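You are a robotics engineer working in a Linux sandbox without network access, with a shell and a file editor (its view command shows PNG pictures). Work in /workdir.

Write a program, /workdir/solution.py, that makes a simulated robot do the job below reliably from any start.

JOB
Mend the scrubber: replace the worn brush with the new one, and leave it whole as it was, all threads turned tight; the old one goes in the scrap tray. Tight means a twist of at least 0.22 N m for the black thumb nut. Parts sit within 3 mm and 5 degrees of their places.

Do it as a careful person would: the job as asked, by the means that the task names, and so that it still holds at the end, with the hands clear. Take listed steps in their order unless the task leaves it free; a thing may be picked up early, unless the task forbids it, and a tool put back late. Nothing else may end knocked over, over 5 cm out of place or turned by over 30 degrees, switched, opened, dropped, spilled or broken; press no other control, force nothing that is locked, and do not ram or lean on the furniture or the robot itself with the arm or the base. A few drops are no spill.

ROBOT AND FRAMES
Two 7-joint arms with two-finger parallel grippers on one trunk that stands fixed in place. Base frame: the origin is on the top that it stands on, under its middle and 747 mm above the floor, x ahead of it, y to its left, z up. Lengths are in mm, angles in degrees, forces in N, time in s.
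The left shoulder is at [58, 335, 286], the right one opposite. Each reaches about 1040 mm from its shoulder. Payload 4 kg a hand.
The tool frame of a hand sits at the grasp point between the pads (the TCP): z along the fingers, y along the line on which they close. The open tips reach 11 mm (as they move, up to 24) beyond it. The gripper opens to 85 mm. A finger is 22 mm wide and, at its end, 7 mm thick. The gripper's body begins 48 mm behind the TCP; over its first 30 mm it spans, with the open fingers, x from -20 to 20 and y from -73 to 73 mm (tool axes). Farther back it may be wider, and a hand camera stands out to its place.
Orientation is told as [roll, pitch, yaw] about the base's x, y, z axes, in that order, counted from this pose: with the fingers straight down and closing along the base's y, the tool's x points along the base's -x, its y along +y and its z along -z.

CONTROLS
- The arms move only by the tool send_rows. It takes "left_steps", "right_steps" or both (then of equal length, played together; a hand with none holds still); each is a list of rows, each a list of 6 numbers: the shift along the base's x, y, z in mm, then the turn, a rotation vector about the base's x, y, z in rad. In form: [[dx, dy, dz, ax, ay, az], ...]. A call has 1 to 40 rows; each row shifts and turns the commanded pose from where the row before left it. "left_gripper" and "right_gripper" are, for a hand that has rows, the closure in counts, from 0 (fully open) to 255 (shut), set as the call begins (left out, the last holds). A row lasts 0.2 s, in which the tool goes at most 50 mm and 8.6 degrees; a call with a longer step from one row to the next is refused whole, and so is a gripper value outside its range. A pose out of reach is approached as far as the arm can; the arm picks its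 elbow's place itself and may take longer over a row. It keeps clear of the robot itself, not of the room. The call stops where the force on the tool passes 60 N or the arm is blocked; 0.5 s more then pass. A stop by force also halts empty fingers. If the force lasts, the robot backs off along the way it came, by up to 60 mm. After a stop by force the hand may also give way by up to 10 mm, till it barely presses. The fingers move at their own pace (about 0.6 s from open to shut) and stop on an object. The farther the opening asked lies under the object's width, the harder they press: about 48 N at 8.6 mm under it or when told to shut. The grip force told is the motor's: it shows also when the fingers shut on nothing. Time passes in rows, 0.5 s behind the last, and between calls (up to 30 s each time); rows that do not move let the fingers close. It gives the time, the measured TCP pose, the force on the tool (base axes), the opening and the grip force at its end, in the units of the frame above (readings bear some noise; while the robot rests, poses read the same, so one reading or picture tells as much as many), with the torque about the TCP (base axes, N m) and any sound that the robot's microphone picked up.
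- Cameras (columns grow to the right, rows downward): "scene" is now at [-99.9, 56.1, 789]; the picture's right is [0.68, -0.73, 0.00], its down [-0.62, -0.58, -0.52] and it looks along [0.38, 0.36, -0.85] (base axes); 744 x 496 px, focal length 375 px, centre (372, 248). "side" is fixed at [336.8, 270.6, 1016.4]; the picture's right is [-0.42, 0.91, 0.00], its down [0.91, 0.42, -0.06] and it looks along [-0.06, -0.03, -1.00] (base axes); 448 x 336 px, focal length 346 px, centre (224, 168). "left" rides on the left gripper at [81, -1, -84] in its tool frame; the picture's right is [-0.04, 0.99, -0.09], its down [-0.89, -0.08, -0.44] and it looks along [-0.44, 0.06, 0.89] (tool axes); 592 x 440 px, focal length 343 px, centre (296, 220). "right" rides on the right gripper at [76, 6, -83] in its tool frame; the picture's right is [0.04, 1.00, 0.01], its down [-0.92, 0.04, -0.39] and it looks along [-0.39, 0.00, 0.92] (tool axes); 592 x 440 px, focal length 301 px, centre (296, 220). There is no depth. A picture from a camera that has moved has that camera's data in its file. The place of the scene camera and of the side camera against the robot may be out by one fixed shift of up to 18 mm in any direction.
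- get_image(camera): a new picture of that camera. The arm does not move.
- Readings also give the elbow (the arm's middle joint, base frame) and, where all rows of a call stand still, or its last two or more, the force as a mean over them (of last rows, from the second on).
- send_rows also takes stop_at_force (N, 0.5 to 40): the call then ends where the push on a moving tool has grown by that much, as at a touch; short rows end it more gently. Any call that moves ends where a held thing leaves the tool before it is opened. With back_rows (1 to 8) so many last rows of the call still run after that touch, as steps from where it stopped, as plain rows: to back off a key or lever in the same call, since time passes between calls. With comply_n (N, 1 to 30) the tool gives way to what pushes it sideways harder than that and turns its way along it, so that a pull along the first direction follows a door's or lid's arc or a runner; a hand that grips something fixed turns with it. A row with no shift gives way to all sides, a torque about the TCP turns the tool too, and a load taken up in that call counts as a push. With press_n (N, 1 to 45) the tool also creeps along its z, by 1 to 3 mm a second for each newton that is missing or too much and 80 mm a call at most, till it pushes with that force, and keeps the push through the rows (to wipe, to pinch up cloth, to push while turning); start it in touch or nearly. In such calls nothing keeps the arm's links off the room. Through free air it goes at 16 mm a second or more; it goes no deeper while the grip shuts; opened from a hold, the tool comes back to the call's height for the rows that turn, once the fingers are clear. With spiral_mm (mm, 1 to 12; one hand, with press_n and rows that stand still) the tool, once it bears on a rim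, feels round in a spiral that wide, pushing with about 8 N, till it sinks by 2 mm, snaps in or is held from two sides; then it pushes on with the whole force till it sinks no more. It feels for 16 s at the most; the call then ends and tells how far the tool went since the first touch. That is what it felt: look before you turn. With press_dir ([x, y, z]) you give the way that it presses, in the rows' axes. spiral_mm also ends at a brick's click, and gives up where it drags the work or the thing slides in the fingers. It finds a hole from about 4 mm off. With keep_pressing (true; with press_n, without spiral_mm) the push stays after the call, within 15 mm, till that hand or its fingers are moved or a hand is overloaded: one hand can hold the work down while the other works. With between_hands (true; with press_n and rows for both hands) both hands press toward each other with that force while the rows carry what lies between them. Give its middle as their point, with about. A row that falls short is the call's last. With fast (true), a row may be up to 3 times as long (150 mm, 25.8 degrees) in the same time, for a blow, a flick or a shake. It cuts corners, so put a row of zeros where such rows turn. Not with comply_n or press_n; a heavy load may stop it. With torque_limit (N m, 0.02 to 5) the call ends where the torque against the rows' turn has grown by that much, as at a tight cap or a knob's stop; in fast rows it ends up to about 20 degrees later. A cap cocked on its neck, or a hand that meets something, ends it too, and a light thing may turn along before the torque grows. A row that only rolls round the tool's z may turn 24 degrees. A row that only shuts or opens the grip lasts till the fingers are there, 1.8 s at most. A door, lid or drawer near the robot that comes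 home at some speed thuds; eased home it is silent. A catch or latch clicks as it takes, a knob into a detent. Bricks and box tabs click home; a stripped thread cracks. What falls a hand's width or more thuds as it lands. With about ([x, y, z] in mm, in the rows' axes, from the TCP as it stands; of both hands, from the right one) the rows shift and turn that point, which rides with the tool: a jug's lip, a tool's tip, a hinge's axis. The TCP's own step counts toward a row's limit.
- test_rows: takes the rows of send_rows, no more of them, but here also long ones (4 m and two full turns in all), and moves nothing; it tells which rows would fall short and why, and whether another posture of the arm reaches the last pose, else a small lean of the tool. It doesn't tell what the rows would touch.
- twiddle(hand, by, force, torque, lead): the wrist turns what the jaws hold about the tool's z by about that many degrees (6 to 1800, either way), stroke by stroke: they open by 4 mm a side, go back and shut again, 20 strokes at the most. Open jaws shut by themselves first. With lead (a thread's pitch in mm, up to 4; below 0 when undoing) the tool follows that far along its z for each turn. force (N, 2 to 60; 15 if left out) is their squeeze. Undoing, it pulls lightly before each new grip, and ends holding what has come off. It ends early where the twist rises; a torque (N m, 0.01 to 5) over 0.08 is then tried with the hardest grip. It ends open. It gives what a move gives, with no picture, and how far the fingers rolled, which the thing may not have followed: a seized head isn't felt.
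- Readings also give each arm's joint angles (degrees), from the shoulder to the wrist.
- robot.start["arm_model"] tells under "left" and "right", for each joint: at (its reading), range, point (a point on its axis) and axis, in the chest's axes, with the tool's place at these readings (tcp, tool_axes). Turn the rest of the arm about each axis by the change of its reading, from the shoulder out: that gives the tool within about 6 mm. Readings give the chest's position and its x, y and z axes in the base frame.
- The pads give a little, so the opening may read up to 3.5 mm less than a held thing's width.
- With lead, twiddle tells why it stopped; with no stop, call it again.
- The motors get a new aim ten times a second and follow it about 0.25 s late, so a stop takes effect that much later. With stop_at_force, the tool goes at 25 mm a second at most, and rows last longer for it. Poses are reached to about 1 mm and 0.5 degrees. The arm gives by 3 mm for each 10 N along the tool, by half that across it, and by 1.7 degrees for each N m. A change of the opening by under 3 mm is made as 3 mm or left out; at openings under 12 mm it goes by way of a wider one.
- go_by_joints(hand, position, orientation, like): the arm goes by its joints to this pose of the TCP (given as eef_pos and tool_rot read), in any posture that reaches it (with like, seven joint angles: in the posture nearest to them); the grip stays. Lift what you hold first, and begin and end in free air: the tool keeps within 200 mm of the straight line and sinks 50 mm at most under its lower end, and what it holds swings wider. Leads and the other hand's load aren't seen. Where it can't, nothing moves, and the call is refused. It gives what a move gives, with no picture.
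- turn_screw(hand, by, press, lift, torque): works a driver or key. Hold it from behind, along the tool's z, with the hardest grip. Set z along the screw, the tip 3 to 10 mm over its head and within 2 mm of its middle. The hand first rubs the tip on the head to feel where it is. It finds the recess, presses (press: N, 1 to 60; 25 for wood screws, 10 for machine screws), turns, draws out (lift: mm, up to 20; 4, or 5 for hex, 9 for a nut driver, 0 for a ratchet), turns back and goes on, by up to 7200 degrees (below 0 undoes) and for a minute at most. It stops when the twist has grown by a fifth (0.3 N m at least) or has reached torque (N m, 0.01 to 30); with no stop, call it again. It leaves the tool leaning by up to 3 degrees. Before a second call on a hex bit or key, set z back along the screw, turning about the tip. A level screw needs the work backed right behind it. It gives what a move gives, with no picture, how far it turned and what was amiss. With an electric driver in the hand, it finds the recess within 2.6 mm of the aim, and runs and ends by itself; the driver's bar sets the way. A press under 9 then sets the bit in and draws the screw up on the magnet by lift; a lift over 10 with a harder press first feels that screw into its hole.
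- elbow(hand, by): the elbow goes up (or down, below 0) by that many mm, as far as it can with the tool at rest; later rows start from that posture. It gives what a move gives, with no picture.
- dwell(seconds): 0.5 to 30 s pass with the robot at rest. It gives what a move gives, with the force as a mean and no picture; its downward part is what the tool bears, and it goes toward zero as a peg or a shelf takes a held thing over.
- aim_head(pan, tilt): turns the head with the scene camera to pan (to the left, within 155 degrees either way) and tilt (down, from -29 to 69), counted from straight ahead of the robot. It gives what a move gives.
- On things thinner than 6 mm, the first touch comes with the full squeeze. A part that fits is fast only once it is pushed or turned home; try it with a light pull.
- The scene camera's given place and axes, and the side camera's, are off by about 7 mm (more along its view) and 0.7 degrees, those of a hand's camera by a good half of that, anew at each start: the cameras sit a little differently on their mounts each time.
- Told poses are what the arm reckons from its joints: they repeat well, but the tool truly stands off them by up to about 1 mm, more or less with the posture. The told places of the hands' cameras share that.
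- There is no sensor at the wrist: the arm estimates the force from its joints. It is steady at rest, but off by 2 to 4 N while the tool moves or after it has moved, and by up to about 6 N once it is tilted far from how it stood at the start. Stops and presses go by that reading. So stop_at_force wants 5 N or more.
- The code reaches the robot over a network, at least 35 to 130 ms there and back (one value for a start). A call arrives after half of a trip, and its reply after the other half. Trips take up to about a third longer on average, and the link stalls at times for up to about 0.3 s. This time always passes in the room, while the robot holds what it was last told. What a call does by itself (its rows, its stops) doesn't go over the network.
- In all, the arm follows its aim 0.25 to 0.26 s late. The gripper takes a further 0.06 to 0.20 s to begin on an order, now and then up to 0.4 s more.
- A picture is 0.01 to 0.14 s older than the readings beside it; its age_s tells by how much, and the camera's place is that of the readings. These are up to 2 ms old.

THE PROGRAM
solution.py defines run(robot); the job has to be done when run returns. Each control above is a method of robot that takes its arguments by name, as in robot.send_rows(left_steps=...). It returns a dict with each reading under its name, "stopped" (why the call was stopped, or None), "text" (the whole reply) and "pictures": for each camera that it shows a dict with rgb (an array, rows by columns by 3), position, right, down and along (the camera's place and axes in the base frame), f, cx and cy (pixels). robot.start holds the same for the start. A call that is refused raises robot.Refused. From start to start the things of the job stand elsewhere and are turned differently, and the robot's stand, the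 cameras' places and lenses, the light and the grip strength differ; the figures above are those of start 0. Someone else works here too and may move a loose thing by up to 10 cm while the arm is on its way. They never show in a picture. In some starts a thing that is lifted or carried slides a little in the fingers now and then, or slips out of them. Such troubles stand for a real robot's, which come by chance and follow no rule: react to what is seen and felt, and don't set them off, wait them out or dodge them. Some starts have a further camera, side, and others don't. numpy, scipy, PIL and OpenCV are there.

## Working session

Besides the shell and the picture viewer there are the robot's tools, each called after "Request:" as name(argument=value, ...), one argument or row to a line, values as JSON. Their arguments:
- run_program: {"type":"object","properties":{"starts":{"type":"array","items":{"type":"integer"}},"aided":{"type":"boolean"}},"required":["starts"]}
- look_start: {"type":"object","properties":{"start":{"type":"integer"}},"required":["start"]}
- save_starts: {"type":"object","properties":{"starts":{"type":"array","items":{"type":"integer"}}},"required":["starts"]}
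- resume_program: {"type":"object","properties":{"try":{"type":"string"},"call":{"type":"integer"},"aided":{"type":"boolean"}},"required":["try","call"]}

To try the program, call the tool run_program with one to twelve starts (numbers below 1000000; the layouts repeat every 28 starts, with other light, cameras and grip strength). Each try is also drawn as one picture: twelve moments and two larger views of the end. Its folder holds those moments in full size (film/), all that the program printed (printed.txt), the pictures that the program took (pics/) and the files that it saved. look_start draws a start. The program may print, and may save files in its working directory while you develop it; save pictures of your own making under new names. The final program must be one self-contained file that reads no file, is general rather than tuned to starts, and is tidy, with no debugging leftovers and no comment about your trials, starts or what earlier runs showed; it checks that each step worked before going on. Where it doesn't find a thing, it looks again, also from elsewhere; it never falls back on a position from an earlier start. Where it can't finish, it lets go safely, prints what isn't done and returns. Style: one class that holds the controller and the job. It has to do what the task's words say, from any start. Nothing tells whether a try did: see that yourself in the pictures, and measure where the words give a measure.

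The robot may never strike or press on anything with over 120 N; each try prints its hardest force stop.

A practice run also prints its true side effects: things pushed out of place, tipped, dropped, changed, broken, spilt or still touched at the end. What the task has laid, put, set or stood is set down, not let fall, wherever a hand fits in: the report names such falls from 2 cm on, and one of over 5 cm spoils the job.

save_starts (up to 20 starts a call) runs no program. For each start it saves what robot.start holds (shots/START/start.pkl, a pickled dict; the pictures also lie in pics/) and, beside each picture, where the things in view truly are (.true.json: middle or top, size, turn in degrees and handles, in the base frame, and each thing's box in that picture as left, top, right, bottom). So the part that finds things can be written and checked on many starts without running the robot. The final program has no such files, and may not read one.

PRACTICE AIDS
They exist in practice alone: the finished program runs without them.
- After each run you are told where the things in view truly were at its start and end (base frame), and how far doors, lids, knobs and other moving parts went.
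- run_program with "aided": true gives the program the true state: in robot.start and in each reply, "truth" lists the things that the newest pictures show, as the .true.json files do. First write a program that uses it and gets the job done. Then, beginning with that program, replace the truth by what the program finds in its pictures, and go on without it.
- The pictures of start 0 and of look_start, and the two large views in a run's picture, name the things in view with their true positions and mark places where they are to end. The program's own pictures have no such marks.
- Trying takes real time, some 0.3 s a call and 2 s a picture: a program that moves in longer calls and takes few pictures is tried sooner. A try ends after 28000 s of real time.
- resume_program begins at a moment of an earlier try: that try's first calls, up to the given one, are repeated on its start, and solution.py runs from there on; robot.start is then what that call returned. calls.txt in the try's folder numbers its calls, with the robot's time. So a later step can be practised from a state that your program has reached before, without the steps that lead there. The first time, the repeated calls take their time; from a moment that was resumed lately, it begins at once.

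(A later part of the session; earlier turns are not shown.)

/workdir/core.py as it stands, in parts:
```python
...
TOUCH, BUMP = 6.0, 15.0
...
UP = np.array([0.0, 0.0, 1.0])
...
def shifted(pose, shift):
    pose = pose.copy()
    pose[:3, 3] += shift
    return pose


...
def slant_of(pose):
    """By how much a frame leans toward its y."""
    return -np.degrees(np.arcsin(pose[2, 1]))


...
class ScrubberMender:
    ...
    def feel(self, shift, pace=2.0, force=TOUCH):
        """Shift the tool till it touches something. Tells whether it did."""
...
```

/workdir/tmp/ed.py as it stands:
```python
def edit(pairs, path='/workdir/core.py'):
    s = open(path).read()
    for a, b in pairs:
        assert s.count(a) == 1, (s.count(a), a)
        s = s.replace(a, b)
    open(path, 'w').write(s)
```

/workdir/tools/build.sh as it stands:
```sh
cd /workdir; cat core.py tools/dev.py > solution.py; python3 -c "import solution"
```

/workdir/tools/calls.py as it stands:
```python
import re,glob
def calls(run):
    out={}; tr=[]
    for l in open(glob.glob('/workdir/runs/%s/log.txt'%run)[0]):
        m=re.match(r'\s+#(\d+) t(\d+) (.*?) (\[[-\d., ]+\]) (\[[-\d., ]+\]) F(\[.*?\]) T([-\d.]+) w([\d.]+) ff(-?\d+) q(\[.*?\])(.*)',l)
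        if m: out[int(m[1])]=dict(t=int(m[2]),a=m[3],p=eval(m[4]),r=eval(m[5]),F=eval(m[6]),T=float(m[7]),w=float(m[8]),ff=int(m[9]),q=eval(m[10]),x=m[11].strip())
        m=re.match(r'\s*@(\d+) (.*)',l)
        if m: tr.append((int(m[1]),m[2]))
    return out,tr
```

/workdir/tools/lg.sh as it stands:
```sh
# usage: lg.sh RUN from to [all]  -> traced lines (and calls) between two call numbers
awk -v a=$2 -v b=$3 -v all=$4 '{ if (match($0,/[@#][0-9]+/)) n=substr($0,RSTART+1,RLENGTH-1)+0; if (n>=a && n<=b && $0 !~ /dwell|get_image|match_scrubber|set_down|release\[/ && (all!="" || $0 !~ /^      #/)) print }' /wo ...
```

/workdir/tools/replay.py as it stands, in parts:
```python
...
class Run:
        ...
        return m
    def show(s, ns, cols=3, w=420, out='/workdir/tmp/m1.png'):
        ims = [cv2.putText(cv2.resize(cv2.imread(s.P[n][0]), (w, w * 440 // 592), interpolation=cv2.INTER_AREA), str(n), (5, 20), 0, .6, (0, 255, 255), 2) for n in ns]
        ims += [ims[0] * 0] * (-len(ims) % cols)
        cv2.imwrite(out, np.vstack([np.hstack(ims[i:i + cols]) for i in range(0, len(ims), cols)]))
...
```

Request:
run_program(
  starts=[215,220,222,225,227,230,234,237],
  aided=true,
)

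```text
start 215: the program ran to its end; ended at 694 s after 390 calls; force stops 0; side effects: scrub worn was dropped, not set down; picture: runs/024_start215/film.png
truly, at the start (base frame, mm): scrubber base middle [491.0, -383.0, 45.0], turned -57.0 degrees; new brush middle [657.0, -683.0, 37.0], turned 27.0 degrees; clamp bar middle [438.0, -302.0, 74.0], turned -57.0 degrees; side brush middle [537.0, -453.0, 40.0], turned 123.0 degrees; clamp bar middle [544.0, -464.0, 74.0], turned 123.0 degrees; black thumb nut middle [395.0, -330.0, 90.0], turned -58.0 degrees; black thumb nut middle [482.0, -273.0, 88.0], turned -57.0 degrees; black thumb nut middle [500.0, -493.0, 88.0], turned -57.0 degrees; black thumb nut middle [588.0, -436.0, 88.0], turned -57.0 degrees; worn brush middle [442.0, -308.0, 40.0], turned -57.0 degrees; scrub scrap top [243.0, -232.0, 4.0], turned -53.0 degrees; spares board middle [668.0, -670.0, 4.0], turned -42.0 degrees
truly, at the end (base frame, mm): scrubber base middle [491.0, -383.0, 45.0], turned -57.0 degrees; new brush middle [657.0, -683.0, 37.0], turned 27.0 degrees; clamp bar middle [360.0, -494.0, 5.0], turned -150.0 degrees; side brush middle [537.0, -453.0, 40.0], turned 123.0 degrees; clamp bar middle [544.0, -464.0, 74.0], turned 123.0 degrees; black thumb nut middle [410.0, -131.0, 9.0], turned -81.0 degrees; black thumb nut middle [436.0, -147.0, 9.0], turned -51.0 degrees; black thumb nut middle [500.0, -493.0, 88.0], turned -57.0 degrees; black thumb nut middle [588.0, -436.0, 88.0], turned -57.0 degrees; worn brush middle [414.0, -239.0, 20.0], turned 127.0 degrees; scrub scrap top [243.0, -232.0, 4.0], turned -53.0 degrees; spares board middle [668.0, -670.0, 4.0], turned -42.0 degrees; boot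 scrubber leaflet middle [735.0, -259.0, 125.0], turned -36.0 degrees
DROP worn brush 14 aside at <6.8 -110.3 184.0 y0.2 t0.9>
Mishap: the worn brush slipped out of the fingers.
Mishap: the worn brush was not found.
try: experiment(m)
         ~~~~~~~~~~^^^
  File "solution.py", line 1500, in experiment
    sabotage(m); m.mend()
                 ~~~~~~^^
  File "solution.py", line 1380, in mend
    while steps and self.attempt(*steps[0][1:]):
                    ~~~~~~~~~~~~^^^^^^^^^^^^^^^
  File "solution.py", line 1457, in snap
    return attempt(step, *a)
  File "solution.py", line 1350, in attempt
    self.find_lost()
    ~~~~~~~~~~~~~~^^
  File "solution.py", line 1494, in find_lost2
    if len(fails) > 1: raise KeyError('gave up')
                       ^^^^^^^^^^^^^^^^^^^^^^^^^
KeyError: 'gave up'

start 220: the program ran to its end; ended at 1395 s after 775 calls; force stops 0; side effects: none; picture: runs/024_start220/film.png
truly, at the start (base frame, mm): scrubber base middle [525.0, 484.0, 41.0], turned 48.0 degrees; new brush middle [676.0, 701.0, 32.0], turned -64.0 degrees; clamp bar middle [460.0, 411.0, 71.0], turned 48.0 degrees; side brush middle [582.0, 547.0, 36.0], turned -132.0 degrees; clamp bar middle [590.0, 557.0, 70.0], turned -132.0 degrees; black thumb nut middle [499.0, 375.0, 86.0], turned 54.0 degrees; black thumb nut middle [421.0, 446.0, 85.0], turned -104.0 degrees; black thumb nut middle [630.0, 521.0, 85.0], turned 48.0 degrees; black thumb nut middle [551.0, 592.0, 85.0], turned 48.0 degrees; worn brush middle [465.0, 416.0, 36.0], turned 48.0 degrees; scrub scrap top [323.0, 274.0, -1.0], turned 32.0 degrees; scrap tray middle [323.0, 274.0, 10.0], turned 32.0 degrees; boot scrubber leaflet middle [317.0, 754.0, 119.0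], turned 47.0 degrees; spares board middle [678.0, 714.0, -1.0], turned 44.0 degrees
truly, at the end (base frame, mm): scrubber base middle [525.0, 484.0, 41.0], turned 48.0 degrees; new brush middle [469.0, 421.0, 36.0], turned 48.0 degrees; clamp bar middle [459.0, 410.0, 70.0], turned 48.0 degrees; side brush middle [582.0, 546.0, 36.0], turned -132.0 degrees; clamp bar middle [590.0, 556.0, 70.0], turned -132.0 degrees; black thumb nut middle [499.0, 375.0, 85.0], turned 47.0 degrees; black thumb nut middle [420.0, 446.0, 85.0], turned -157.0 degrees; black thumb nut middle [630.0, 521.0, 85.0], turned 35.0 degrees; black thumb nut middle [551.0, 592.0, 85.0], turned 32.0 degrees; worn brush middle [341.0, 286.0, 29.0], turned 32.0 degrees; scrub scrap top [323.0, 274.0, -1.0], turned 32.0 degrees; spares board middle [680.0, 715.0, -1.0], turned 44.0 degrees; boot scrubber leaflet middle [317.0, 754.0, 119.0], turned 47.0 degrees
DROP worn brush 0 aside at <-0.6 -98.4 185.8 y-0.7 t0.9>
Mishap: the worn brush slipped out of the fingers.
FOUND <0.3 -97.8 70.2 y0.2 t0.0> True
DROP new brush 2 aside at <-45.9 264.6 182.4 y-110.7 t0.1>
Mishap: the new brush slipped out of the fingers.
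FOUND <8.1 238.7 59.2 y-110.7 t42.0> False
Mishap: the clamp bar does not sit in the fingers as it should.
Mishap: the fingers met something at the clamp bar.
The scrubber is mended.

start 222: the program ran to its end; ended at 823 s after 441 calls; force stops 0; side effects: none; picture: runs/024_start222/film.png
truly, at the start (base frame, mm): scrubber base middle [397.0, 335.0, 35.0], turned 89.0 degrees; new brush middle [543.0, 604.0, 27.0], turned -29.0 degrees; clamp bar middle [396.0, 245.0, 62.0], turned 89.0 degrees; side brush middle [398.0, 412.0, 30.0], turned -91.0 degrees; clamp bar middle [398.0, 424.0, 62.0], turned -91.0 degrees; black thumb nut middle [445.0, 245.0, 75.0], turned 89.0 degrees; black thumb nut middle [348.0, 246.0, 77.0], turned 4.0 degrees; black thumb nut middle [446.0, 424.0, 75.0], turned 89.0 degrees; black thumb nut middle [349.0, 425.0, 75.0], turned 89.0 degrees; worn brush middle [396.0, 252.0, 30.0], turned 89.0 degrees; scrub scrap top [203.0, 156.0, -4.0], turned 65.0 degrees; scrap tray middle [203.0, 156.0, 8.0], turned 65.0 degrees; spares board middle [557.0, 610.0, -4.0], turned 54.0 degrees; boot scrubber leaflet middle [100.0, 624.0, 117.0], turned 58.0 degrees
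truly, at the end (base frame, mm): scrubber base middle [397.0, 335.0, 35.0], turned 89.0 degrees; new brush middle [590.0, 549.0, 24.0], turned 2.0 degrees; clamp bar middle [389.0, 520.0, -3.0], turned 70.0 degrees; side brush middle [398.0, 412.0, 30.0], turned -91.0 degrees; clamp bar middle [398.0, 424.0, 62.0], turned -91.0 degrees; black thumb nut middle [385.0, 100.0, 1.0], turned 156.0 degrees; black thumb nut middle [400.0, 175.0, 1.0], turned 168.0 degrees; black thumb nut middle [446.0, 424.0, 75.0], turned 89.0 degrees; black thumb nut middle [349.0, 425.0, 75.0], turned 89.0 degrees; worn brush middle [206.0, 160.0, 23.0], turned 65.0 degrees; scrub scrap top [203.0, 156.0, -4.0], turned 65.0 degrees; scrap tray middle [203.0, 156.0, 8.0], turned 65.0 degrees
DROP worn brush 28 aside at <-25.2 -77.5 188.8 y-13.7 t7.1>
Mishap: the worn brush slipped out of the fingers.
FOUND <-25.6 -85.9 69.6 y-33.5 t4.1> False
Mishap: the worn brush slipped out of the fingers.
FOUND <-173.7 -181.3 58.2 y-28.2 t0.0> False
DROP new brush 39 aside at <116.6 238.6 170.6 y-106.4 t0.1>
Mishap: the new brush slipped out of the fingers.
Mishap: the new brush was not found.
try: experiment(m)
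         ~~~~~~~~~~^^^
  File "solution.py", line 1500, in experiment
    sabotage(m); m.mend()
                 ~~~~~~^^
  File "solution.py", line 1380, in mend
    while steps and self.attempt(*steps[0][1:]):
                    ~~~~~~~~~~~~^^^^^^^^^^^^^^^
  File "solution.py", line 1457, in snap
    return attempt(step, *a)
  File "solution.py", line 1350, in attempt
    self.find_lost()
    ~~~~~~~~~~~~~~^^
  File "solution.py", line 1494, in find_lost2
    if len(fails) > 1: raise KeyError('gave up')
                       ^^^^^^^^^^^^^^^^^^^^^^^^^
KeyError: 'gave up'

start 225: the program ran to its end; ended at 674 s after 401 calls; force stops 0; side effects: scrub worn was dropped, not set down; picture: runs/024_start225/film.png
truly, at the start (base frame, mm): scrubber base middle [590.0, -392.0, 34.0], turned -59.0 degrees; new brush middle [754.0, -635.0, 28.0], turned -54.0 degrees; clamp bar middle [543.0, -312.0, 62.0], turned -59.0 degrees; side brush middle [631.0, -460.0, 30.0], turned 121.0 degrees; clamp bar middle [638.0, -471.0, 62.0], turned 121.0 degrees; black thumb nut middle [500.0, -338.0, 76.0], turned -59.0 degrees; black thumb nut middle [586.0, -287.0, 77.0], turned -127.0 degrees; black thumb nut middle [595.0, -497.0, 76.0], turned -59.0 degrees; black thumb nut middle [681.0, -446.0, 76.0], turned -59.0 degrees; worn brush middle [547.0, -318.0, 30.0], turned -59.0 degrees; scrub scrap top [330.0, -299.0, -5.0], turned -38.0 degrees; boot scrubber leaflet middle [735.0, -201.0, 119.0], turned -36.0 degrees; scrap tray middle [330.0, -299.0, 7.0], turned -38.0 degrees
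truly, at the end (base frame, mm): scrubber base middle [591.0, -392.0, 34.0], turned -59.0 degrees; new brush middle [754.0, -635.0, 28.0], turned -54.0 degrees; clamp bar middle [444.0, -154.0, -4.0], turned -150.0 degrees; side brush middle [631.0, -460.0, 30.0], turned 121.0 degrees; clamp bar middle [638.0, -471.0, 62.0], turned 121.0 degrees; black thumb nut middle [518.0, -249.0, 0.0], turned -173.0 degrees; black thumb nut middle [430.0, -424.0, 0.0], turned -104.0 degrees; black thumb nut middle [595.0, -497.0, 76.0], turned -59.0 degrees; black thumb nut middle [681.0, -446.0, 76.0], turned -59.0 degrees; worn brush middle [368.0, -286.0, 21.0], turned 45.0 degrees; scrub scrap top [333.0, -301.0, -5.0], turned -39.0 degrees; spares board middle [776.0, -670.0, -5.0], turned -50.0 degrees
DROP worn brush 170 aside at <81.8 -240.2 208.0 y-5.0 t3.4>
Mishap: the worn brush slipped out of the fingers.
Mishap: the worn brush was not found.
try: experiment(m)
         ~~~~~~~~~~^^^
  File "solution.py", line 1500, in experiment
    sabotage(m); m.mend()
                 ~~~~~~^^
  File "solution.py", line 1380, in mend
    while steps and self.attempt(*steps[0][1:]):
                    ~~~~~~~~~~~~^^^^^^^^^^^^^^^
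  File "solution.py", line 1457, in snap
    return attempt(step, *a)
  File "solution.py", line 1350, in attempt
    self.find_lost()
    ~~~~~~~~~~~~~~^^
  File "solution.py", line 1494, in find_lost2
    if len(fails) > 1: raise KeyError('gave up')
                       ^^^^^^^^^^^^^^^^^^^^^^^^^
KeyError: 'gave up'

start 227: the program ran to its end; ended at 1345 s after 737 calls; force stops 0; side effects: scrub worn was dropped, not set down; picture: runs/024_start227/film.png
truly, at the start (base frame, mm): scrubber base middle [413.0, -566.0, 48.0], turned -16.0 degrees; new brush middle [672.0, -774.0, 39.0], turned -21.0 degrees; clamp bar middle [313.0, -537.0, 79.0], turned -16.0 degrees; side brush middle [499.0, -590.0, 42.0], turned 164.0 degrees; clamp bar middle [512.0, -594.0, 79.0], turned 164.0 degrees; black thumb nut middle [297.0, -591.0, 95.0], turned 89.0 degrees; black thumb nut middle [328.0, -483.0, 97.0], turned -81.0 degrees; black thumb nut middle [497.0, -648.0, 94.0], turned -16.0 degrees; black thumb nut middle [528.0, -540.0, 94.0], turned -16.0 degrees; worn brush middle [320.0, -539.0, 43.0], turned -16.0 degrees; scrub scrap top [227.0, -388.0, 3.0], turned -49.0 degrees; boot scrubber leaflet middle [655.0, -337.0, 128.0], turned -43.0 degrees; scrap tray middle [227.0, -388.0, 15.0], turned -49.0 degrees; yellow t-shirt middle [181.0, 69.0, 25.0], its own corners (two of the hem, then the upper outer ends) [[199.0, 75.0, 0.0], [134.0, 94.0, 1.0], [94.0, 105.0, 5.0], [279.0, 61.0, 0.0]], the middle of its top edge [101.0, 152.0, 1.0], 24% lying open
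truly, at the end (base frame, mm): scrubber base middle [413.0, -566.0, 48.0], turned -16.0 degrees; new brush middle [672.0, -774.0, 39.0], turned -21.0 degrees; clamp bar middle [403.0, -288.0, 5.0], turned 30.0 degrees; side brush middle [499.0, -590.0, 42.0], turned 164.0 degrees; clamp bar middle [512.0, -594.0, 79.0], turned 164.0 degrees; black thumb nut middle [494.0, -407.0, 9.0], turned 64.0 degrees; black thumb nut middle [413.0, -416.0, 9.0], turned 157.0 degrees; black thumb nut middle [497.0, -648.0, 94.0], turned -16.0 degrees; black thumb nut middle [528.0, -540.0, 94.0], turned -16.0 degrees; worn brush middle [203.0, -469.0, 42.0], turned -36.0 degrees; scrub scrap top [219.0, -422.0, 3.0], turned -53.0 degrees; spares board middle [635.0, -783.0, 3.0], turned -42.0 degrees
DROP worn brush 124 aside at <-118.4 -122.4 214.3 y18.1 t15.4>
Mishap: the worn brush slipped out of the fingers.
FOUND <-196.6 -160.7 65.4 y92.1 t63.3> False
Mishap: the worn brush was not found.
Mishap: the worn brush was not found.
Mishap: the worn brush did not stand up.
Mishap: the worn brush did not stand up.
Mishap: the worn brush did not stand up.
Mishap: the worn brush was not found.
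Mishap: the worn brush was not found.
Not done: put the worn brush in the tray; fit the new brush; fit the clamp bar; fit and tighten the first nut; fit and tighten the second nut; check that the third nut is tight; check that the fourth nut is tight; bring the hand clear.

start 230: the program ran to its end; ended at 930 s after 518 calls; force stops 0; side effects: none; picture: runs/024_start230/film.png
truly, at the start (base frame, mm): scrubber base middle [522.0, -393.0, 42.0], turned -62.0 degrees; new brush middle [724.0, -640.0, 34.0], turned 127.0 degrees; clamp bar middle [477.0, -309.0, 71.0], turned -62.0 degrees; side brush middle [561.0, -466.0, 37.0], turned 118.0 degrees; clamp bar middle [567.0, -478.0, 71.0], turned 118.0 degrees; black thumb nut middle [431.0, -334.0, 86.0], turned -26.0 degrees; black thumb nut middle [523.0, -285.0, 85.0], turned -62.0 degrees; black thumb nut middle [522.0, -502.0, 85.0], turned -62.0 degrees; black thumb nut middle [613.0, -453.0, 85.0], turned -62.0 degrees; worn brush middle [480.0, -315.0, 37.0], turned -62.0 degrees; scrub scrap top [277.0, -253.0, 1.0], turned -48.0 degrees; boot scrubber leaflet middle [733.0, -211.0, 120.0], turned -50.0 degrees; spares board middle [704.0, -664.0, 1.0], turned -49.0 degrees
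truly, at the end (base frame, mm): scrubber base middle [522.0, -393.0, 42.0], turned -62.0 degrees; new brush middle [680.0, -653.0, 28.0], turned 107.0 degrees; clamp bar middle [419.0, -114.0, 2.0], turned -129.0 degrees; side brush middle [561.0, -466.0, 37.0], turned 118.0 degrees; clamp bar middle [567.0, -478.0, 71.0], turned 118.0 degrees; black thumb nut middle [373.0, -444.0, 6.0], turned 116.0 degrees; black thumb nut middle [247.0, 88.0, 12.0], turned -74.0 degrees; black thumb nut middle [522.0, -502.0, 85.0], turned -62.0 degrees; black thumb nut middle [613.0, -453.0, 85.0], turned -62.0 degrees; worn brush middle [281.0, -248.0, 30.0], turned 134.0 degrees; scrub scrap top [272.0, -250.0, 1.0], turned -46.0 degrees; spares board middle [705.0, -665.0, 1.0], turned -50.0 degrees; boot scrubber leaflet middle [733.0, -211.0, 120.0], turned -50.0 degrees
DROP worn brush 5 aside at <3.4 -100.5 181.0 y-0.2 t0.0>
Mishap: the worn brush slipped out of the fingers.
FOUND <-3.0 -164.8 57.4 y-177.7 t0.0> False
DROP new brush 9 aside at <-52.0 300.0 179.2 y-167.4 t0.6>
Mishap: the new brush slipped out of the fingers.
FOUND <-39.5 212.1 57.7 y167.6 t35.0> False
Mishap: the new brush did not stand up.
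Mishap: the new brush did not stand up.
Mishap: the new brush did not stand up.
Mishap: the new brush did not stand up.
Mishap: the new brush did not stand up.
Mishap: the new brush did not stand up.
Mishap: the new brush did not stand up.
Not done: fit the new brush; fit the clamp bar; fit and tighten the first nut; fit and tighten the second nut; check that the third nut is tight; check that the fourth nut is tight; bring the hand clear.

start 234: the program ran to its end; ended at 631 s after 344 calls; force stops 0; side effects: scrub worn was dropped, not set down; picture: runs/024_start234/film.png
truly, at the start (base frame, mm): scrubber base middle [431.0, -566.0, 38.0], turned -48.0 degrees; new brush middle [616.0, -753.0, 30.0], turned -84.0 degrees; clamp bar middle [366.0, -494.0, 68.0], turned -48.0 degrees; side brush middle [488.0, -628.0, 33.0], turned 132.0 degrees; clamp bar middle [497.0, -637.0, 68.0], turned 132.0 degrees; black thumb nut middle [327.0, -530.0, 82.0], turned -48.0 degrees; black thumb nut middle [405.0, -459.0, 83.0], turned -11.0 degrees; black thumb nut middle [458.0, -673.0, 82.0], turned -48.0 degrees; black thumb nut middle [536.0, -602.0, 82.0], turned -48.0 degrees; worn brush middle [371.0, -499.0, 33.0], turned -48.0 degrees; scrub scrap top [276.0, -297.0, -3.0], turned -52.0 degrees; boot scrubber leaflet middle [664.0, -348.0, 122.0], turned -47.0 degrees; scrap tray middle [276.0, -297.0, 9.0], turned -52.0 degrees
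truly, at the end (base frame, mm): scrubber base middle [431.0, -565.0, 38.0], turned -48.0 degrees; new brush middle [616.0, -753.0, 30.0], turned -84.0 degrees; clamp bar middle [444.0, -786.0, -2.0], turned -130.0 degrees; side brush middle [488.0, -627.0, 33.0], turned 132.0 degrees; clamp bar middle [497.0, -637.0, 68.0], turned 132.0 degrees; black thumb nut middle [502.0, -406.0, 2.0], turned -145.0 degrees; black thumb nut middle [413.0, -362.0, 2.0], turned -40.0 degrees; black thumb nut middle [458.0, -673.0, 82.0], turned -48.0 degrees; black thumb nut middle [536.0, -602.0, 82.0], turned -48.0 degrees; worn brush middle [326.0, -426.0, 13.0], turned 130.0 degrees; scrub scrap top [276.0, -297.0, -3.0], turned -52.0 degrees; spares board middle [644.0, -739.0, -3.0], turned -39.0 degrees
DROP worn brush 38 aside at <-14.6 -132.5 188.0 y-3.3 t0.5>
Mishap: the worn brush slipped out of the fingers.
Mishap: the worn brush was not found.
try: experiment(m)
         ~~~~~~~~~~^^^
  File "solution.py", line 1500, in experiment
    sabotage(m); m.mend()
                 ~~~~~~^^
  File "solution.py", line 1380, in mend
    while steps and self.attempt(*steps[0][1:]):
                    ~~~~~~~~~~~~^^^^^^^^^^^^^^^
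  File "solution.py", line 1457, in snap
    return attempt(step, *a)
  File "solution.py", line 1350, in attempt
    self.find_lost()
    ~~~~~~~~~~~~~~^^
  File "solution.py", line 1494, in find_lost2
    if len(fails) > 1: raise KeyError('gave up')
                       ^^^^^^^^^^^^^^^^^^^^^^^^^
KeyError: 'gave up'

start 237: the program ran to its end; ended at 647 s after 377 calls; force stops 0; side effects: scrub worn was dropped, not set down; picture: runs/024_start237/film.png
truly, at the start (base frame, mm): scrubber base middle [550.0, -403.0, 47.0], turned 1.0 degrees; new brush middle [746.0, -641.0, 37.0], turned -78.0 degrees; clamp bar middle [449.0, -405.0, 77.0], turned 1.0 degrees; side brush middle [638.0, -401.0, 41.0], turned -179.0 degrees; clamp bar middle [652.0, -400.0, 77.0], turned -179.0 degrees; black thumb nut middle [450.0, -460.0, 94.0], turned 172.0 degrees; black thumb nut middle [447.0, -350.0, 92.0], turned 1.0 degrees; black thumb nut middle [654.0, -455.0, 92.0], turned 1.0 degrees; black thumb nut middle [651.0, -345.0, 92.0], turned 1.0 degrees; worn brush middle [456.0, -405.0, 41.0], turned 1.0 degrees; scrub scrap top [293.0, -344.0, 3.0], turned -25.0 degrees; scrap tray middle [293.0, -344.0, 16.0], turned -25.0 degrees; boot scrubber leaflet middle [739.0, -147.0, 126.0], turned -30.0 degrees
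truly, at the end (base frame, mm): scrubber base middle [550.0, -403.0, 47.0], turned 1.0 degrees; new brush middle [746.0, -641.0, 37.0], turned -78.0 degrees; clamp bar middle [429.0, -187.0, 4.0], turned 70.0 degrees; side brush middle [638.0, -401.0, 41.0], turned -179.0 degrees; clamp bar middle [652.0, -400.0, 77.0], turned -179.0 degrees; black thumb nut middle [560.0, -573.0, 8.0], turned -84.0 degrees; black thumb nut middle [477.0, -260.0, 8.0], turned 50.0 degrees; black thumb nut middle [654.0, -455.0, 92.0], turned 1.0 degrees; black thumb nut middle [651.0, -345.0, 92.0], turned 1.0 degrees; worn brush middle [505.0, -401.0, 60.0], turned -3.0 degrees; scrub scrap top [293.0, -344.0, 3.0], turned -25.0 degrees; spares board middle [789.0, -628.0, 3.0], turned -39.0 degrees
DROP worn brush 13 aside at <-13.4 -101.2 194.9 y1.2 t0.7>
Mishap: the worn brush slipped out of the fingers.
Mishap: the worn brush was not found.
try: experiment(m)
         ~~~~~~~~~~^^^
  File "solution.py", line 1500, in experiment
    sabotage(m); m.mend()
                 ~~~~~~^^
  File "solution.py", line 1380, in mend
    while steps and self.attempt(*steps[0][1:]):
                    ~~~~~~~~~~~~^^^^^^^^^^^^^^^
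  File "solution.py", line 1457, in snap
    return attempt(step, *a)
  File "solution.py", line 1350, in attempt
    self.find_lost()
    ~~~~~~~~~~~~~~^^
  File "solution.py", line 1494, in find_lost2
    if len(fails) > 1: raise KeyError('gave up')
                       ^^^^^^^^^^^^^^^^^^^^^^^^^
KeyError: 'gave up'
```

```bash
cd /workdir; cp tmp/core_v4.py solution.py; python3 - <<'E'
import sys; sys.path.insert(0,'tools')
from replay import *
from calls import calls
ims=[]
for s in (215,222,225,227,230,234,237):
    r=Run('024_start%d'%s); tr=calls('024_start%d'%s)[1]
    n0=[n for n,t in tr if 'slipped' in t][-1]
    ns=[n for n in sorted(r.P) if n0<n][:8]; print(s,n0,ns)
    for n in ns[:1]:
        ims.append(cv2.putText(cv2.resize(cv2.imread(r.P[n][0]),(444,330),interpolation=cv2.INTER_AREA),'%d/%d'%(s,n),(5,20),0,.6,(0,255,255),2))
ims.append(ims[0]*0)
cv2.imwrite('tmp/m1.png',np.vstack([np.hstack(ims[:4]),np.hstack(ims[4:])]))
E
```

```text
215 305 [311, 314, 317, 320, 323, 326, 329, 332]
222 353 [359, 363, 366, 370, 373, 376, 380, 383]
225 303 [309, 312, 315, 318, 321, 325, 328, 333]
227 320 [327, 330, 333, 336, 340, 344, 348, 351]
230 341 [347, 350, 353, 357, 368, 372, 376, 381]
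234 251 [257, 260, 263, 266, 270, 273, 276, 281]
237 284 [290, 294, 297, 301, 304, 308, 312, 316]
```

View /workdir/tmp/m1.png

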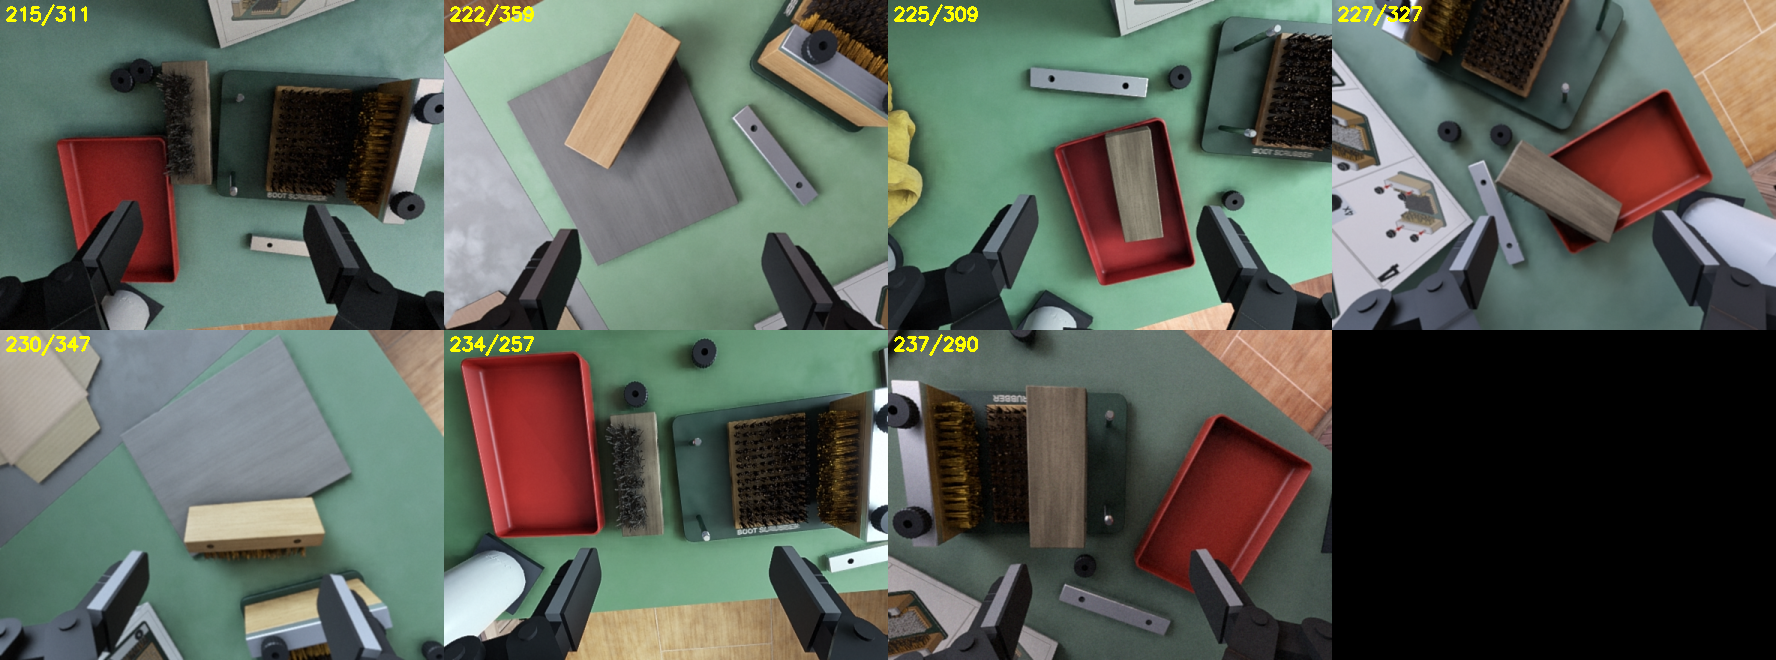

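```bash
cd /workdir && ls runs | sed 's/_.*//' | uniq -c | tr '\n' ' '; echo; cat tools/calls.py | head -30; for d in runs/0[01]* runs/02[012]*; do if [ -f $d/log.txt ]; then grep -B3 "slipped out" $d/log.txt | grep -v "^--" | cut -c1-200 | sed "s|^|${d#runs/} |" | grep -v "@[0-9]* [a-z_]*\[" | tail -8 | awk '{print}' | sed 's/ q\[[^]]*\]//; s/F\[[^]]*\] T[-0-9.]*//' ; fi; done | cut -c1-170 | head -90
```

```text
      1 003       1 004       1 005       1 006       1 007       1 008       1 009       4 010       3 011       1 012       1 013       5 014       6 015      12 016       3 017       4 018       9 019      12 020      12 022      12 023       8 024 
import re,glob
def calls(run):
    out={}; tr=[]
    for l in open(glob.glob('/workdir/runs/%s/log.txt'%run)[0]):
        m=re.match(r'\s+#(\d+) t(\d+) (.*?) (\[[-\d., ]+\]) (\[[-\d., ]+\]) F(\[.*?\]) T([-\d.]+) w([\d.]+) ff(-?\d+) q(\[.*?\])(.*)',l)
        if m: out[int(m[1])]=dict(t=int(m[2]),a=m[3],p=eval(m[4]),r=eval(m[5]),F=eval(m[6]),T=float(m[7]),w=float(m[8]),ff=int(m[9]),q=eval(m[10]),x=m[11].strip())
        m=re.match(r'\s*@(\d+) (.*)',l)
        if m: tr.append((int(m[1]),m[2]))
    return out,tr
015_start32       #269 t509 [2] [286.1, -280.9, 150.5] [-0.5, -7.9, -177.0]  w28.1 ff91 
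015_start32       #270 t513 go_by_joints [359.2, -94.7, 151.1] [-0.2, -7.1, 138.8]  w0.0 ff68 ['heard: thud', 'stopped (right hand): the held thing left the
015_start32 @270 Mishap: the clamp bar slipped out of the fingers.
016_start40       #333 t597 [2] [486.6, -118.7, 71.2] [0.1, -0.1, 140.7]  w53.5 ff64 
016_start40       #334 t599 [6] [486.4, -119.3, 176.4] [0.2, 0.2, 140.7]  w0.0 ff53 ['stopped in row 6 (right hand): the held thing left the tool; the commanded
016_start40 @334 Mishap: the new brush slipped out of the fingers.
016_start41 @488 Mishap: the arm did not get there (stopped in row 4 (right hand): the torque grew by the amount asked; the commanded pose is now the measured one).
016_start41       #489 t913 [3] [447.3, -349.3, 157.5] [-0.2, -0.2, -99.6]  w28.1 ff0 ['stopped in row 3 (right hand): the held thing left the tool; the c
016_start41 @489 Mishap while letting go: the thumb nut slipped out of the fingers.
016_start44       #365 get_image
016_start44       #366 t674 [2] [341.6, 476.8, 69.5] [0.1, 0.2, -159.9]  w0.0 ff48 ['stopped in row 2 (left hand): the held thing left the tool; the commanded
016_start44 @366 Mishap: the new brush slipped out of the fingers.
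016_start52       #250 t458 [6.0, 6] [459.9, 410.2, 91.4] [0.3, -0.1, 137.9]  w40.5 ff0 
016_start52       #251 t459 [255, 1] [459.8, 410.2, 92.7] [0.3, -0.1, 137.9]  w26.5 ff89 
016_start52       #252 t461 [12, 8] [460.2, 410.2, 115.9] [0.2, -0.1, 137.9]  w0.0 ff61 ['stopped in row 7 (left hand): the held thing left the tool; the comm
016_start52 @252 Mishap: the clamp bar slipped out of the fingers.
016_start54       #360 get_image
016_start54       #361 t674 [2] [405.3, 520.5, 39.8] [-0.1, 0.0, 160.1]  w0.0 ff52 ['stopped in row 2 (left hand): the held thing left the tool; the commanded
016_start54 @361 Mishap: the clamp bar slipped out of the fingers.
019_start50       #365 get_image
019_start50       #366 t673 [2] [607.6, -346.9, 36.7] [0.0, -0.1, 159.7]  w0.0 ff65 ['stopped in row 2 (right hand): the held thing left the tool; the commande
019_start50 @366 Mishap: the clamp bar slipped out of the fingers.
019_start51       #331 t587 [5] [736.7, -641.7, 171.2] [-0.1, 16.0, -152.1]  w10.9 ff3 ['heard: thud', 'stopped in row 5 (right hand): the held thing left the
019_start51 @331 Mishap: the new brush slipped out of the fingers.
019_start53       #284 t531 [6.0, 11] [374.0, -386.1, 69.7] [0.2, -8.2, -160.0]  w65.4 ff0 
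019_start53       #285 t533 [255, 1] [374.0, -386.1, 69.6] [0.2, -8.2, -160.0]  w42.6 ff67 
019_start53       #286 t535 [12, 24] [371.6, -380.3, 92.9] [-0.4, -8.2, -159.7]  w27.7 ff66 ['stopped in row 7 (right hand): the held thing left the tool; the
019_start53 @286 Mishap: the worn brush slipped out of the fingers.
022_start144       #238 t467 [2] [228.3, -274.1, 152.7] [-0.1, -24.0, -94.5]  w0.0 ff25 ['stopped in row 2 (right hand): the held thing left the tool; the com
022_start144 @238 Mishap: the thumb nut slipped out of the fingers.
022_start145       #340 t615 [2] [443.0, -191.0, 42.0] [0.0, -0.1, 160.1]  w27.6 ff57 
022_start145       #341 t616 [6] [442.8, -190.7, 111.8] [0.0, 0.0, 160.1]  w0.0 ff46 ['stopped in row 4 (right hand): the held thing left the tool; the command
022_start145 @341 Mishap: the clamp bar slipped out of the fingers.
022_start147       #488 t824 [2] [492.2, 669.7, 42.4] [0.3, -0.1, -139.7]  w25.6 ff68 
022_start147       #489 t825 [6] [492.2, 669.6, 143.1] [0.3, 0.2, -139.7]  w0.0 ff54 ['heard: thud', 'stopped in row 6 (left hand): the held thing left the tool
022_start147 @489 Mishap: the clamp bar slipped out of the fingers.
```

```bash
cd /workdir && W=170 sh tools/lg.sh 024_start230 357 392 1 | cut -c1-190; grep -n "Mishap\|stand_up" runs/024_start220/log.txt | cut -c1-150
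```

```text
@357 track_scrubber[] ->  base<522.2 -393.7 -3.4 y-151.8> s0.9964
#358 t653 go_by_joints [642.5,-512.9,128.8] [-0.1,-0.1,106.2] F[-0.1,-0.2,-0.6] T0.01 w84.9 ff0 q[-17,50,2,63,-2,67,-55] 
#359 t655 [15.0,255,7] [643.0,-511.9,102.8] [0.2,0.1,106.6] F[-1.1,1.5,0.0] T0.13 w0.0 ff70 q[-16,51,2,64,-1,64,-55] 
#360 t659 [6.0,21] [643.3,-512.0,42.7] [0.2,0.0,106.6] F[1.4,-0.1,1.4] T0.25 w0.0 ff70 q[-16,56,2,67,-2,57,-55] 
#361 t662 [15.0,10] [648.4,-530.9,44.8] [0.2,0.0,106.6] F[-0.7,3.2,-2.2] T0.11 w0.0 ff70 q[-18,57,2,64,-2,59,-53] 
#362 t666 [15.0,15] [654.1,-550.3,65.4] [0.2,0.1,106.6] F[-0.2,1.3,-2.6] T0.16 w0.0 ff70 q[-19,57,2,60,-2,64,-52] 
#363 t667 [3] [648.5,-530.8,115.5] [0.2,0.1,106.6] F[0.4,0.3,-1.8] T0.15 w0.0 ff70 q[-18,52,2,60,-2,68,-53] 
#364 t668 [2] [648.0,-531.2,142.7] [0.2,0.1,106.6] F[0.9,0.2,-1.1] T0.24 w0.0 ff70 q[-18,50,1,58,-1,71,-54] 
#365 t669 go_by_joints [642.1,-562.7,234.4] [0.1,15.0,95.8] F[0.8,1.5,-2.1] T0.01 w0.0 ff69 q[-14,43,1,58,14,74,-72] 
#366 t670 [0,2] [642.0,-562.8,234.6] [0.2,15.0,95.7] F[0.9,1.6,-1.9] T0.01 w85.6 ff0 q[-14,43,1,58,14,74,-72] 
#369 t676 go_by_joints [746.2,-597.3,234.7] [0.0,14.8,143.2] F[0.9,0.4,-2.6] T0.14 w85.1 ff0 q[-20,56,-1,33,5,78,-18] 
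#370 t677 go_by_joints [749.3,-598.6,234.0] [0.0,14.7,144.6] F[0.3,1.5,-0.4] T0.07 w85.1 ff0 q[-20,56,-2,31,5,78,-16] 
#373 t680 go_by_joints [705.5,-527.5,234.1] [0.0,14.8,149.1] F[0.9,-0.1,-1.6] T0.18 w85.1 ff0 q[-16,44,0,57,5,65,-17] 
#374 t682 go_by_joints [684.1,-491.9,235.1] [-0.1,15.3,151.3] F[-0.2,-0.2,-1.3] T0.09 w85.1 ff0 q[-13,39,-1,66,5,60,-18] 
@376 find_part[new brush<657.5 -561.9 54.3 y15.9 t35.0>,[ 670.19 -605.11   54.36]] ->  new brush<664.1 -580.1 59.3 y15.9 t35.0>
@376 Mishap: the new brush did not stand up.
#377 t684 [0,1] [683.9,-492.0,234.6] [-0.1,15.1,151.2] F[0.5,0.2,-1.5] T0.02 w85.1 ff0 q[-13,39,-1,66,5,61,-18] 
#378 t686 [3] [683.8,-492.2,285.2] [-0.1,15.2,151.2] F[1.2,0.2,-3.2] T0.06 w85.1 ff0 q[-13,37,-1,60,5,69,-17] 
@378 let_go[] ->  
#379 t693 go_by_joints [568.2,-530.8,164.1] [-0.2,14.9,-106.4] F[0.4,0.9,-1.4] T0.07 w85.1 ff0 q[-31,42,-2,75,-14,68,109] 
@381 track_scrubber[] ->  base<522.3 -393.7 -3.4 y-151.8> s0.9964
#382 t698 go_by_joints [649.8,-530.9,129.4] [0.2,0.0,-163.8] F[-1.3,-0.8,-1.2] T0.13 w85.1 ff0 q[-18,51,2,59,-1,69,36] 
#383 t700 [15.0,255,6] [649.8,-530.3,107.2] [0.2,0.0,-164.3] F[1.2,0.1,1.2] T0.07 w0.0 ff70 q[-18,52,2,61,-1,66,35] 
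#384 t705 [6.0,20] [649.9,-529.8,47.3] [-0.3,0.0,-164.2] F[-0.1,0.1,1.0] T0.08 w0.0 ff70 q[-18,57,1,64,-2,60,36] 
#385 t707 [15.0,10] [655.2,-548.2,50.8] [-0.3,0.1,-164.3] F[-0.8,2.6,0.1] T0.06 w0.0 ff70 q[-20,58,1,60,-1,62,37] 
#386 t711 [15.0,15] [660.9,-567.9,70.2] [-0.3,0.1,-164.3] F[-0.2,1.2,-1.6] T0.13 w0.0 ff70 q[-21,58,1,55,-1,66,38] 
#387 t712 [3] [655.4,-548.8,120.0] [-0.2,0.1,-164.2] F[1.5,1.1,-2.1] T0.1 w0.0 ff70 q[-20,54,1,56,-1,70,37] 
#388 t713 [2] [655.0,-549.1,142.4] [-0.2,0.1,-164.2] F[-0.1,0.5,-0.9] T0.05 w0.0 ff70 q[-20,52,1,54,-1,73,37] 
#389 t715 go_by_joints [633.8,-650.7,234.9] [-0.2,15.0,-175.4] F[0.5,2.2,-3.3] T0.0 w0.0 ff70 q[-34,43,-1,59,-9,67,41] 
#390 t716 [0,2] [633.0,-650.9,234.4] [0.1,15.3,-175.8] F[1.1,0.9,-0.7] T0.11 w85.1 ff0 q[-34,42,-1,60,-9,66,40] 
331:@276 Mishap: the worn brush slipped out of the fingers.
406:@333 Mishap: the new brush slipped out of the fingers.
443:  @364 stand_up[new brush<690.3 656.0 54.1 y-152.6 t42.0>] ->  
502:@410 Mishap: the clamp bar does not sit in the fingers as it should.
535:@435 Mishap: the fingers met something at the clamp bar.
```

```bash
cd /workdir && W=170 sh tools/lg.sh 024_start220 400 446 1 | cut -c1-200 | sed 's/ q\[[^]]*\]//'; python3 tools/replay.py 024_start220 4 420 400-446
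```

```text
#400 t767 [15.0,134,12] [553.8,284.3,39.9] [-0.2,0.0,-140.3] F[1.2,0.9,-0.5] T0.15 w40.3 ff0 
#401 t768 [6.0,6] [554.0,284.4,22.0] [-0.1,0.0,-140.3] F[-2.1,-0.2,-2.4] T0.24 w40.3 ff0 
#402 t770 [255,1] [553.8,284.4,21.9] [-0.1,0.0,-140.3] F[-1.8,-0.7,-2.8] T0.23 w26.2 ff66 
@404 see_held[] -> True moved<-0.3 0.2 0.0 y0.1>
#405 t772 [2] [553.5,284.2,42.0] [0.2,-0.1,-140.3] F[-1.3,-0.9,-3.2] T0.03 w26.2 ff66 
@405 pick[clamp bar<553.7 284.0 5.1 y39.9>,.] ->  clamp bar<553.8 284.1 5.4 y39.9> grasp<0.5 -0.2 16.5 y-0.1>
#406 t774 [6] [553.8,284.0,145.8] [0.2,0.0,-140.3] F[0.0,0.5,-4.3] T0.11 w26.2 ff66 
#407 t779 go_by_joints [459.4,410.5,145.1] [0.2,0.1,138.2] F[0.6,-0.2,-3.4] T0.07 w26.2 ff65 
#408 t781 [15.0,7] [460.0,410.1,119.0] [-0.3,0.0,138.2] F[0.9,0.3,-1.6] T0.18 w26.2 ff66 
@410 Mishap: the clamp bar does not sit in the fingers as it should.
#411 t783 [12,1] [460.4,410.0,120.9] [-0.4,0.1,138.2] F[1.0,0.5,-1.3] T0.12 w26.2 ff65 
@411 best_place[clamp bar<553.8 284.1 5.4 y39.9>,.,<0.5 -0.2 16.5 y-0.1>] -> <553.7 283.5 5.0 y40.0> 
#412 t784 [2] [460.3,410.4,145.3] [-0.3,0.1,138.2] F[0.3,-0.4,-3.7] T0.02 w26.2 ff66 
#413 t790 go_by_joints [554.3,283.9,145.1] [-0.2,-0.1,-140.3] F[-0.4,2.6,-3.5] T0.03 w26.2 ff66 
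#414 t795 [15.0,23] [554.1,283.9,37.3] [0.1,0.0,-139.9] F[0.8,1.9,-4.6] T0.12 w26.2 ff66 
#415 t798 [6.0,16] [554.9,283.6,25.3] [0.1,0.1,-140.0] F[-1.0,0.7,-4.8] T0.05 w26.2 ff66 ['row 10']
#416 t799 [6.0,9] [554.8,283.4,25.4] [0.1,0.1,-140.0] F[0.2,-0.8,-2.5] T0.07 w26.2 ff65 ['row 3']
#417 t800 [134,1] [554.7,283.4,25.3] [0.1,0.1,-140.0] F[1.3,-0.8,-2.9] T0.03 w40.3 ff0 
#418 t801 [3] [553.7,283.6,60.3] [0.1,0.2,-140.0] F[-0.2,-0.6,-1.4] T-0.02 w40.3 ff0 
#419 t802 [0,3] [554.1,283.9,95.4] [0.1,0.1,-140.0] F[0.8,-0.3,-3.6] T-0.08 w85.1 ff0 
@421 see_part[clamp bar<554.4 283.2 5.0 y40.1>,15] -> True clamp bar<554.8 283.3 5.4 y40.0>
@421 let_go[] ->  
#422 t805 [2] [554.1,283.9,130.4] [0.1,0.1,-140.0] F[-1.8,-0.9,-4.1] T0.04 w85.1 ff0 
#423 t809 go_by_joints [599.1,513.1,162.3] [-0.1,14.6,-67.1] F[-1.9,1.7,-2.0] T0.03 w85.1 ff0 
@425 track_scrubber[] ->  base<524.8 483.9 -5.2 y-41.9> s1.0180
#426 t814 go_by_joints [554.5,283.0,129.9] [0.0,0.0,-140.1] F[-1.2,0.5,-3.1] T0.07 w85.1 ff0 
#427 t816 [15.0,0,9] [554.6,284.0,91.5] [-0.1,0.0,-140.1] F[-1.6,1.5,-1.8] T0.08 w85.1 ff0 
@429 see_part[clamp bar<554.8 283.3 5.4 y40.0>,8] -> True clamp bar<554.9 283.3 5.2 y40.0>
#430 t820 [15.0,134,12] [555.6,283.4,39.3] [0.0,0.0,-139.6] F[0.3,-0.2,-1.6] T0.08 w40.3 ff0 
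#431 t822 [2] [555.7,283.4,39.6] [0.0,0.1,-140.1] F[0.3,-0.1,-1.3] T0.09 w40.3 ff0 
#432 t822 [2] [554.8,283.9,39.6] [0.0,0.1,-140.1] F[1.0,-0.4,-2.5] T0.09 w40.3 ff0 
#433 t824 [2] [554.4,283.1,39.9] [0.0,0.1,-140.1] F[-0.4,0.1,-1.9] T0.08 w40.3 ff0 
#434 t826 [6.0,7] [555.1,282.9,27.8] [0.3,0.1,-140.1] F[1.2,-0.3,-1.7] T0.13 w40.3 ff0 ['row 7']
#435 t827 [6.0,2] [555.1,282.9,27.7] [0.5,0.1,-139.9] F[0.7,-0.2,-1.0] T0.06 w40.3 ff0 ['row 2']
@435 Mishap: the fingers met something at the clamp bar.
#436 t828 [92,1] [555.1,282.7,27.6] [0.0,0.1,-140.0] F[0.1,-0.2,-2.4] T0.02 w54.3 ff0 
#437 t830 [5] [554.7,283.0,141.8] [0.0,0.1,-140.0] F[-1.6,0.4,-1.6] T0.01 w54.3 ff0 
@437 let_go[] ->  
#438 t833 go_by_joints [599.3,513.1,162.5] [0.0,14.7,-67.0] F[-1.2,-0.8,-3.2] T-0.03 w54.3 ff0 
#439 t834 [0,2] [598.3,513.8,162.1] [-0.3,15.2,-67.6] F[-0.5,-0.7,-3.2] T0.0 w85.1 ff0 
@441 track_scrubber[] ->  base<524.9 483.7 -5.2 y-41.9> s1.0180
#442 t840 go_by_joints [554.4,283.2,129.0] [-0.1,-0.1,-140.0] F[0.8,-0.3,-2.3] T0.05 w85.1 ff0 
#443 t842 [15.0,0,9] [555.2,283.5,92.4] [-0.1,-0.1,-140.0] F[-0.4,0.4,-2.0] T0.17 w85.1 ff0 
@445 see_part[clamp bar<554.9 283.3 5.2 y40.0>,8] -> False clamp bar<554.9 283.3 5.2 y40.0>
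#446 t844 [3] [555.6,283.6,130.4] [0.0,0.0,-140.0] F[0.0,-0.6,-2.2] T0.05 w85.1 ff0 
```

View /workdir/tmp/m1.png

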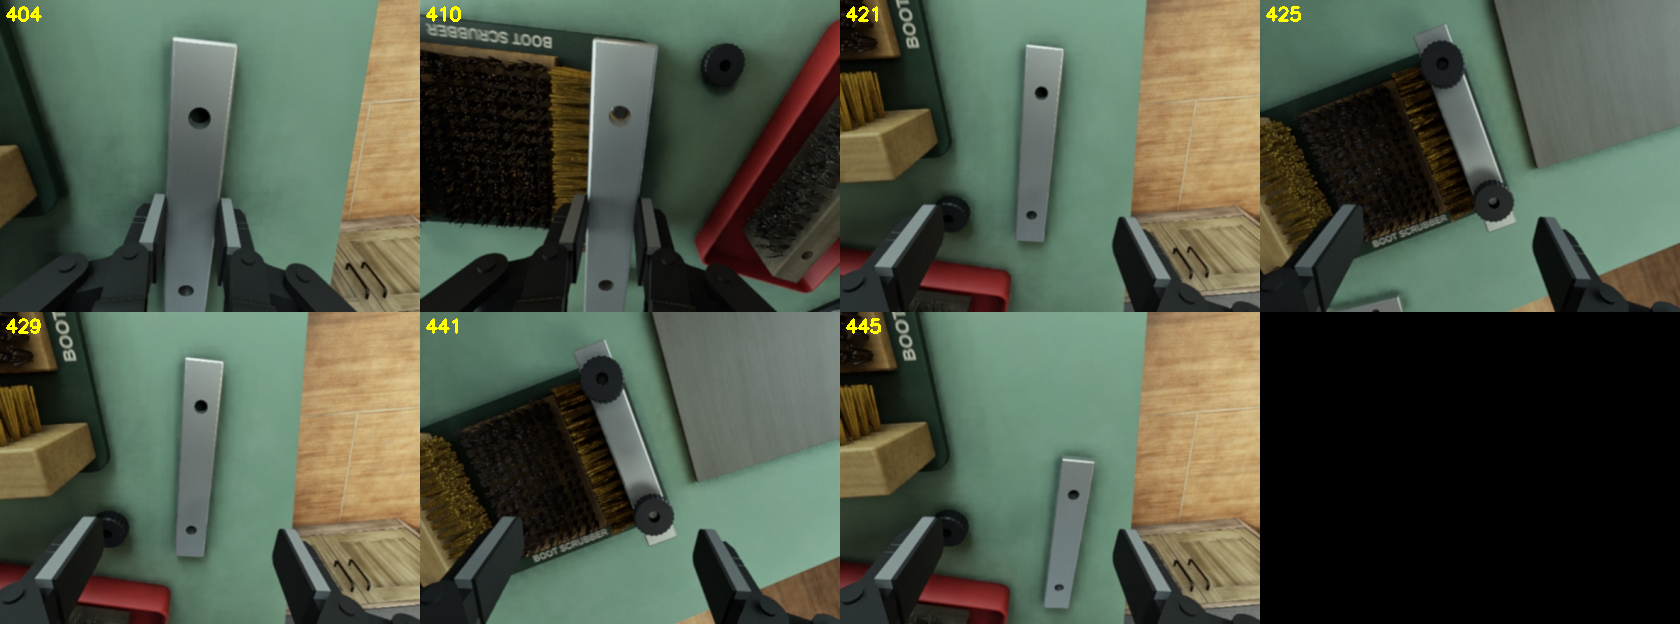

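```bash
cd /workdir/tmp && python3 - <<'E'
from ed import edit
edit([('self.feel(0.75 * (slant_of(brush.pose) - 8) * (UP - outward), force=BUMP)','self.feel(45 * (UP - outward), force=BUMP)'),
('shifted(self.aim, 20 * outward + 50 * UP)','shifted(self.aim, 20 * outward + 30 * UP)')])
E
cd /workdir && cp core.py tmp/core_v6.py && sh tools/build.sh && python3 -c "import solution"; rm -rf runs/020_*; df -h /workdir | tail -1
```

```text
/dev/vda        252G  4.3G   77G   6% /
```

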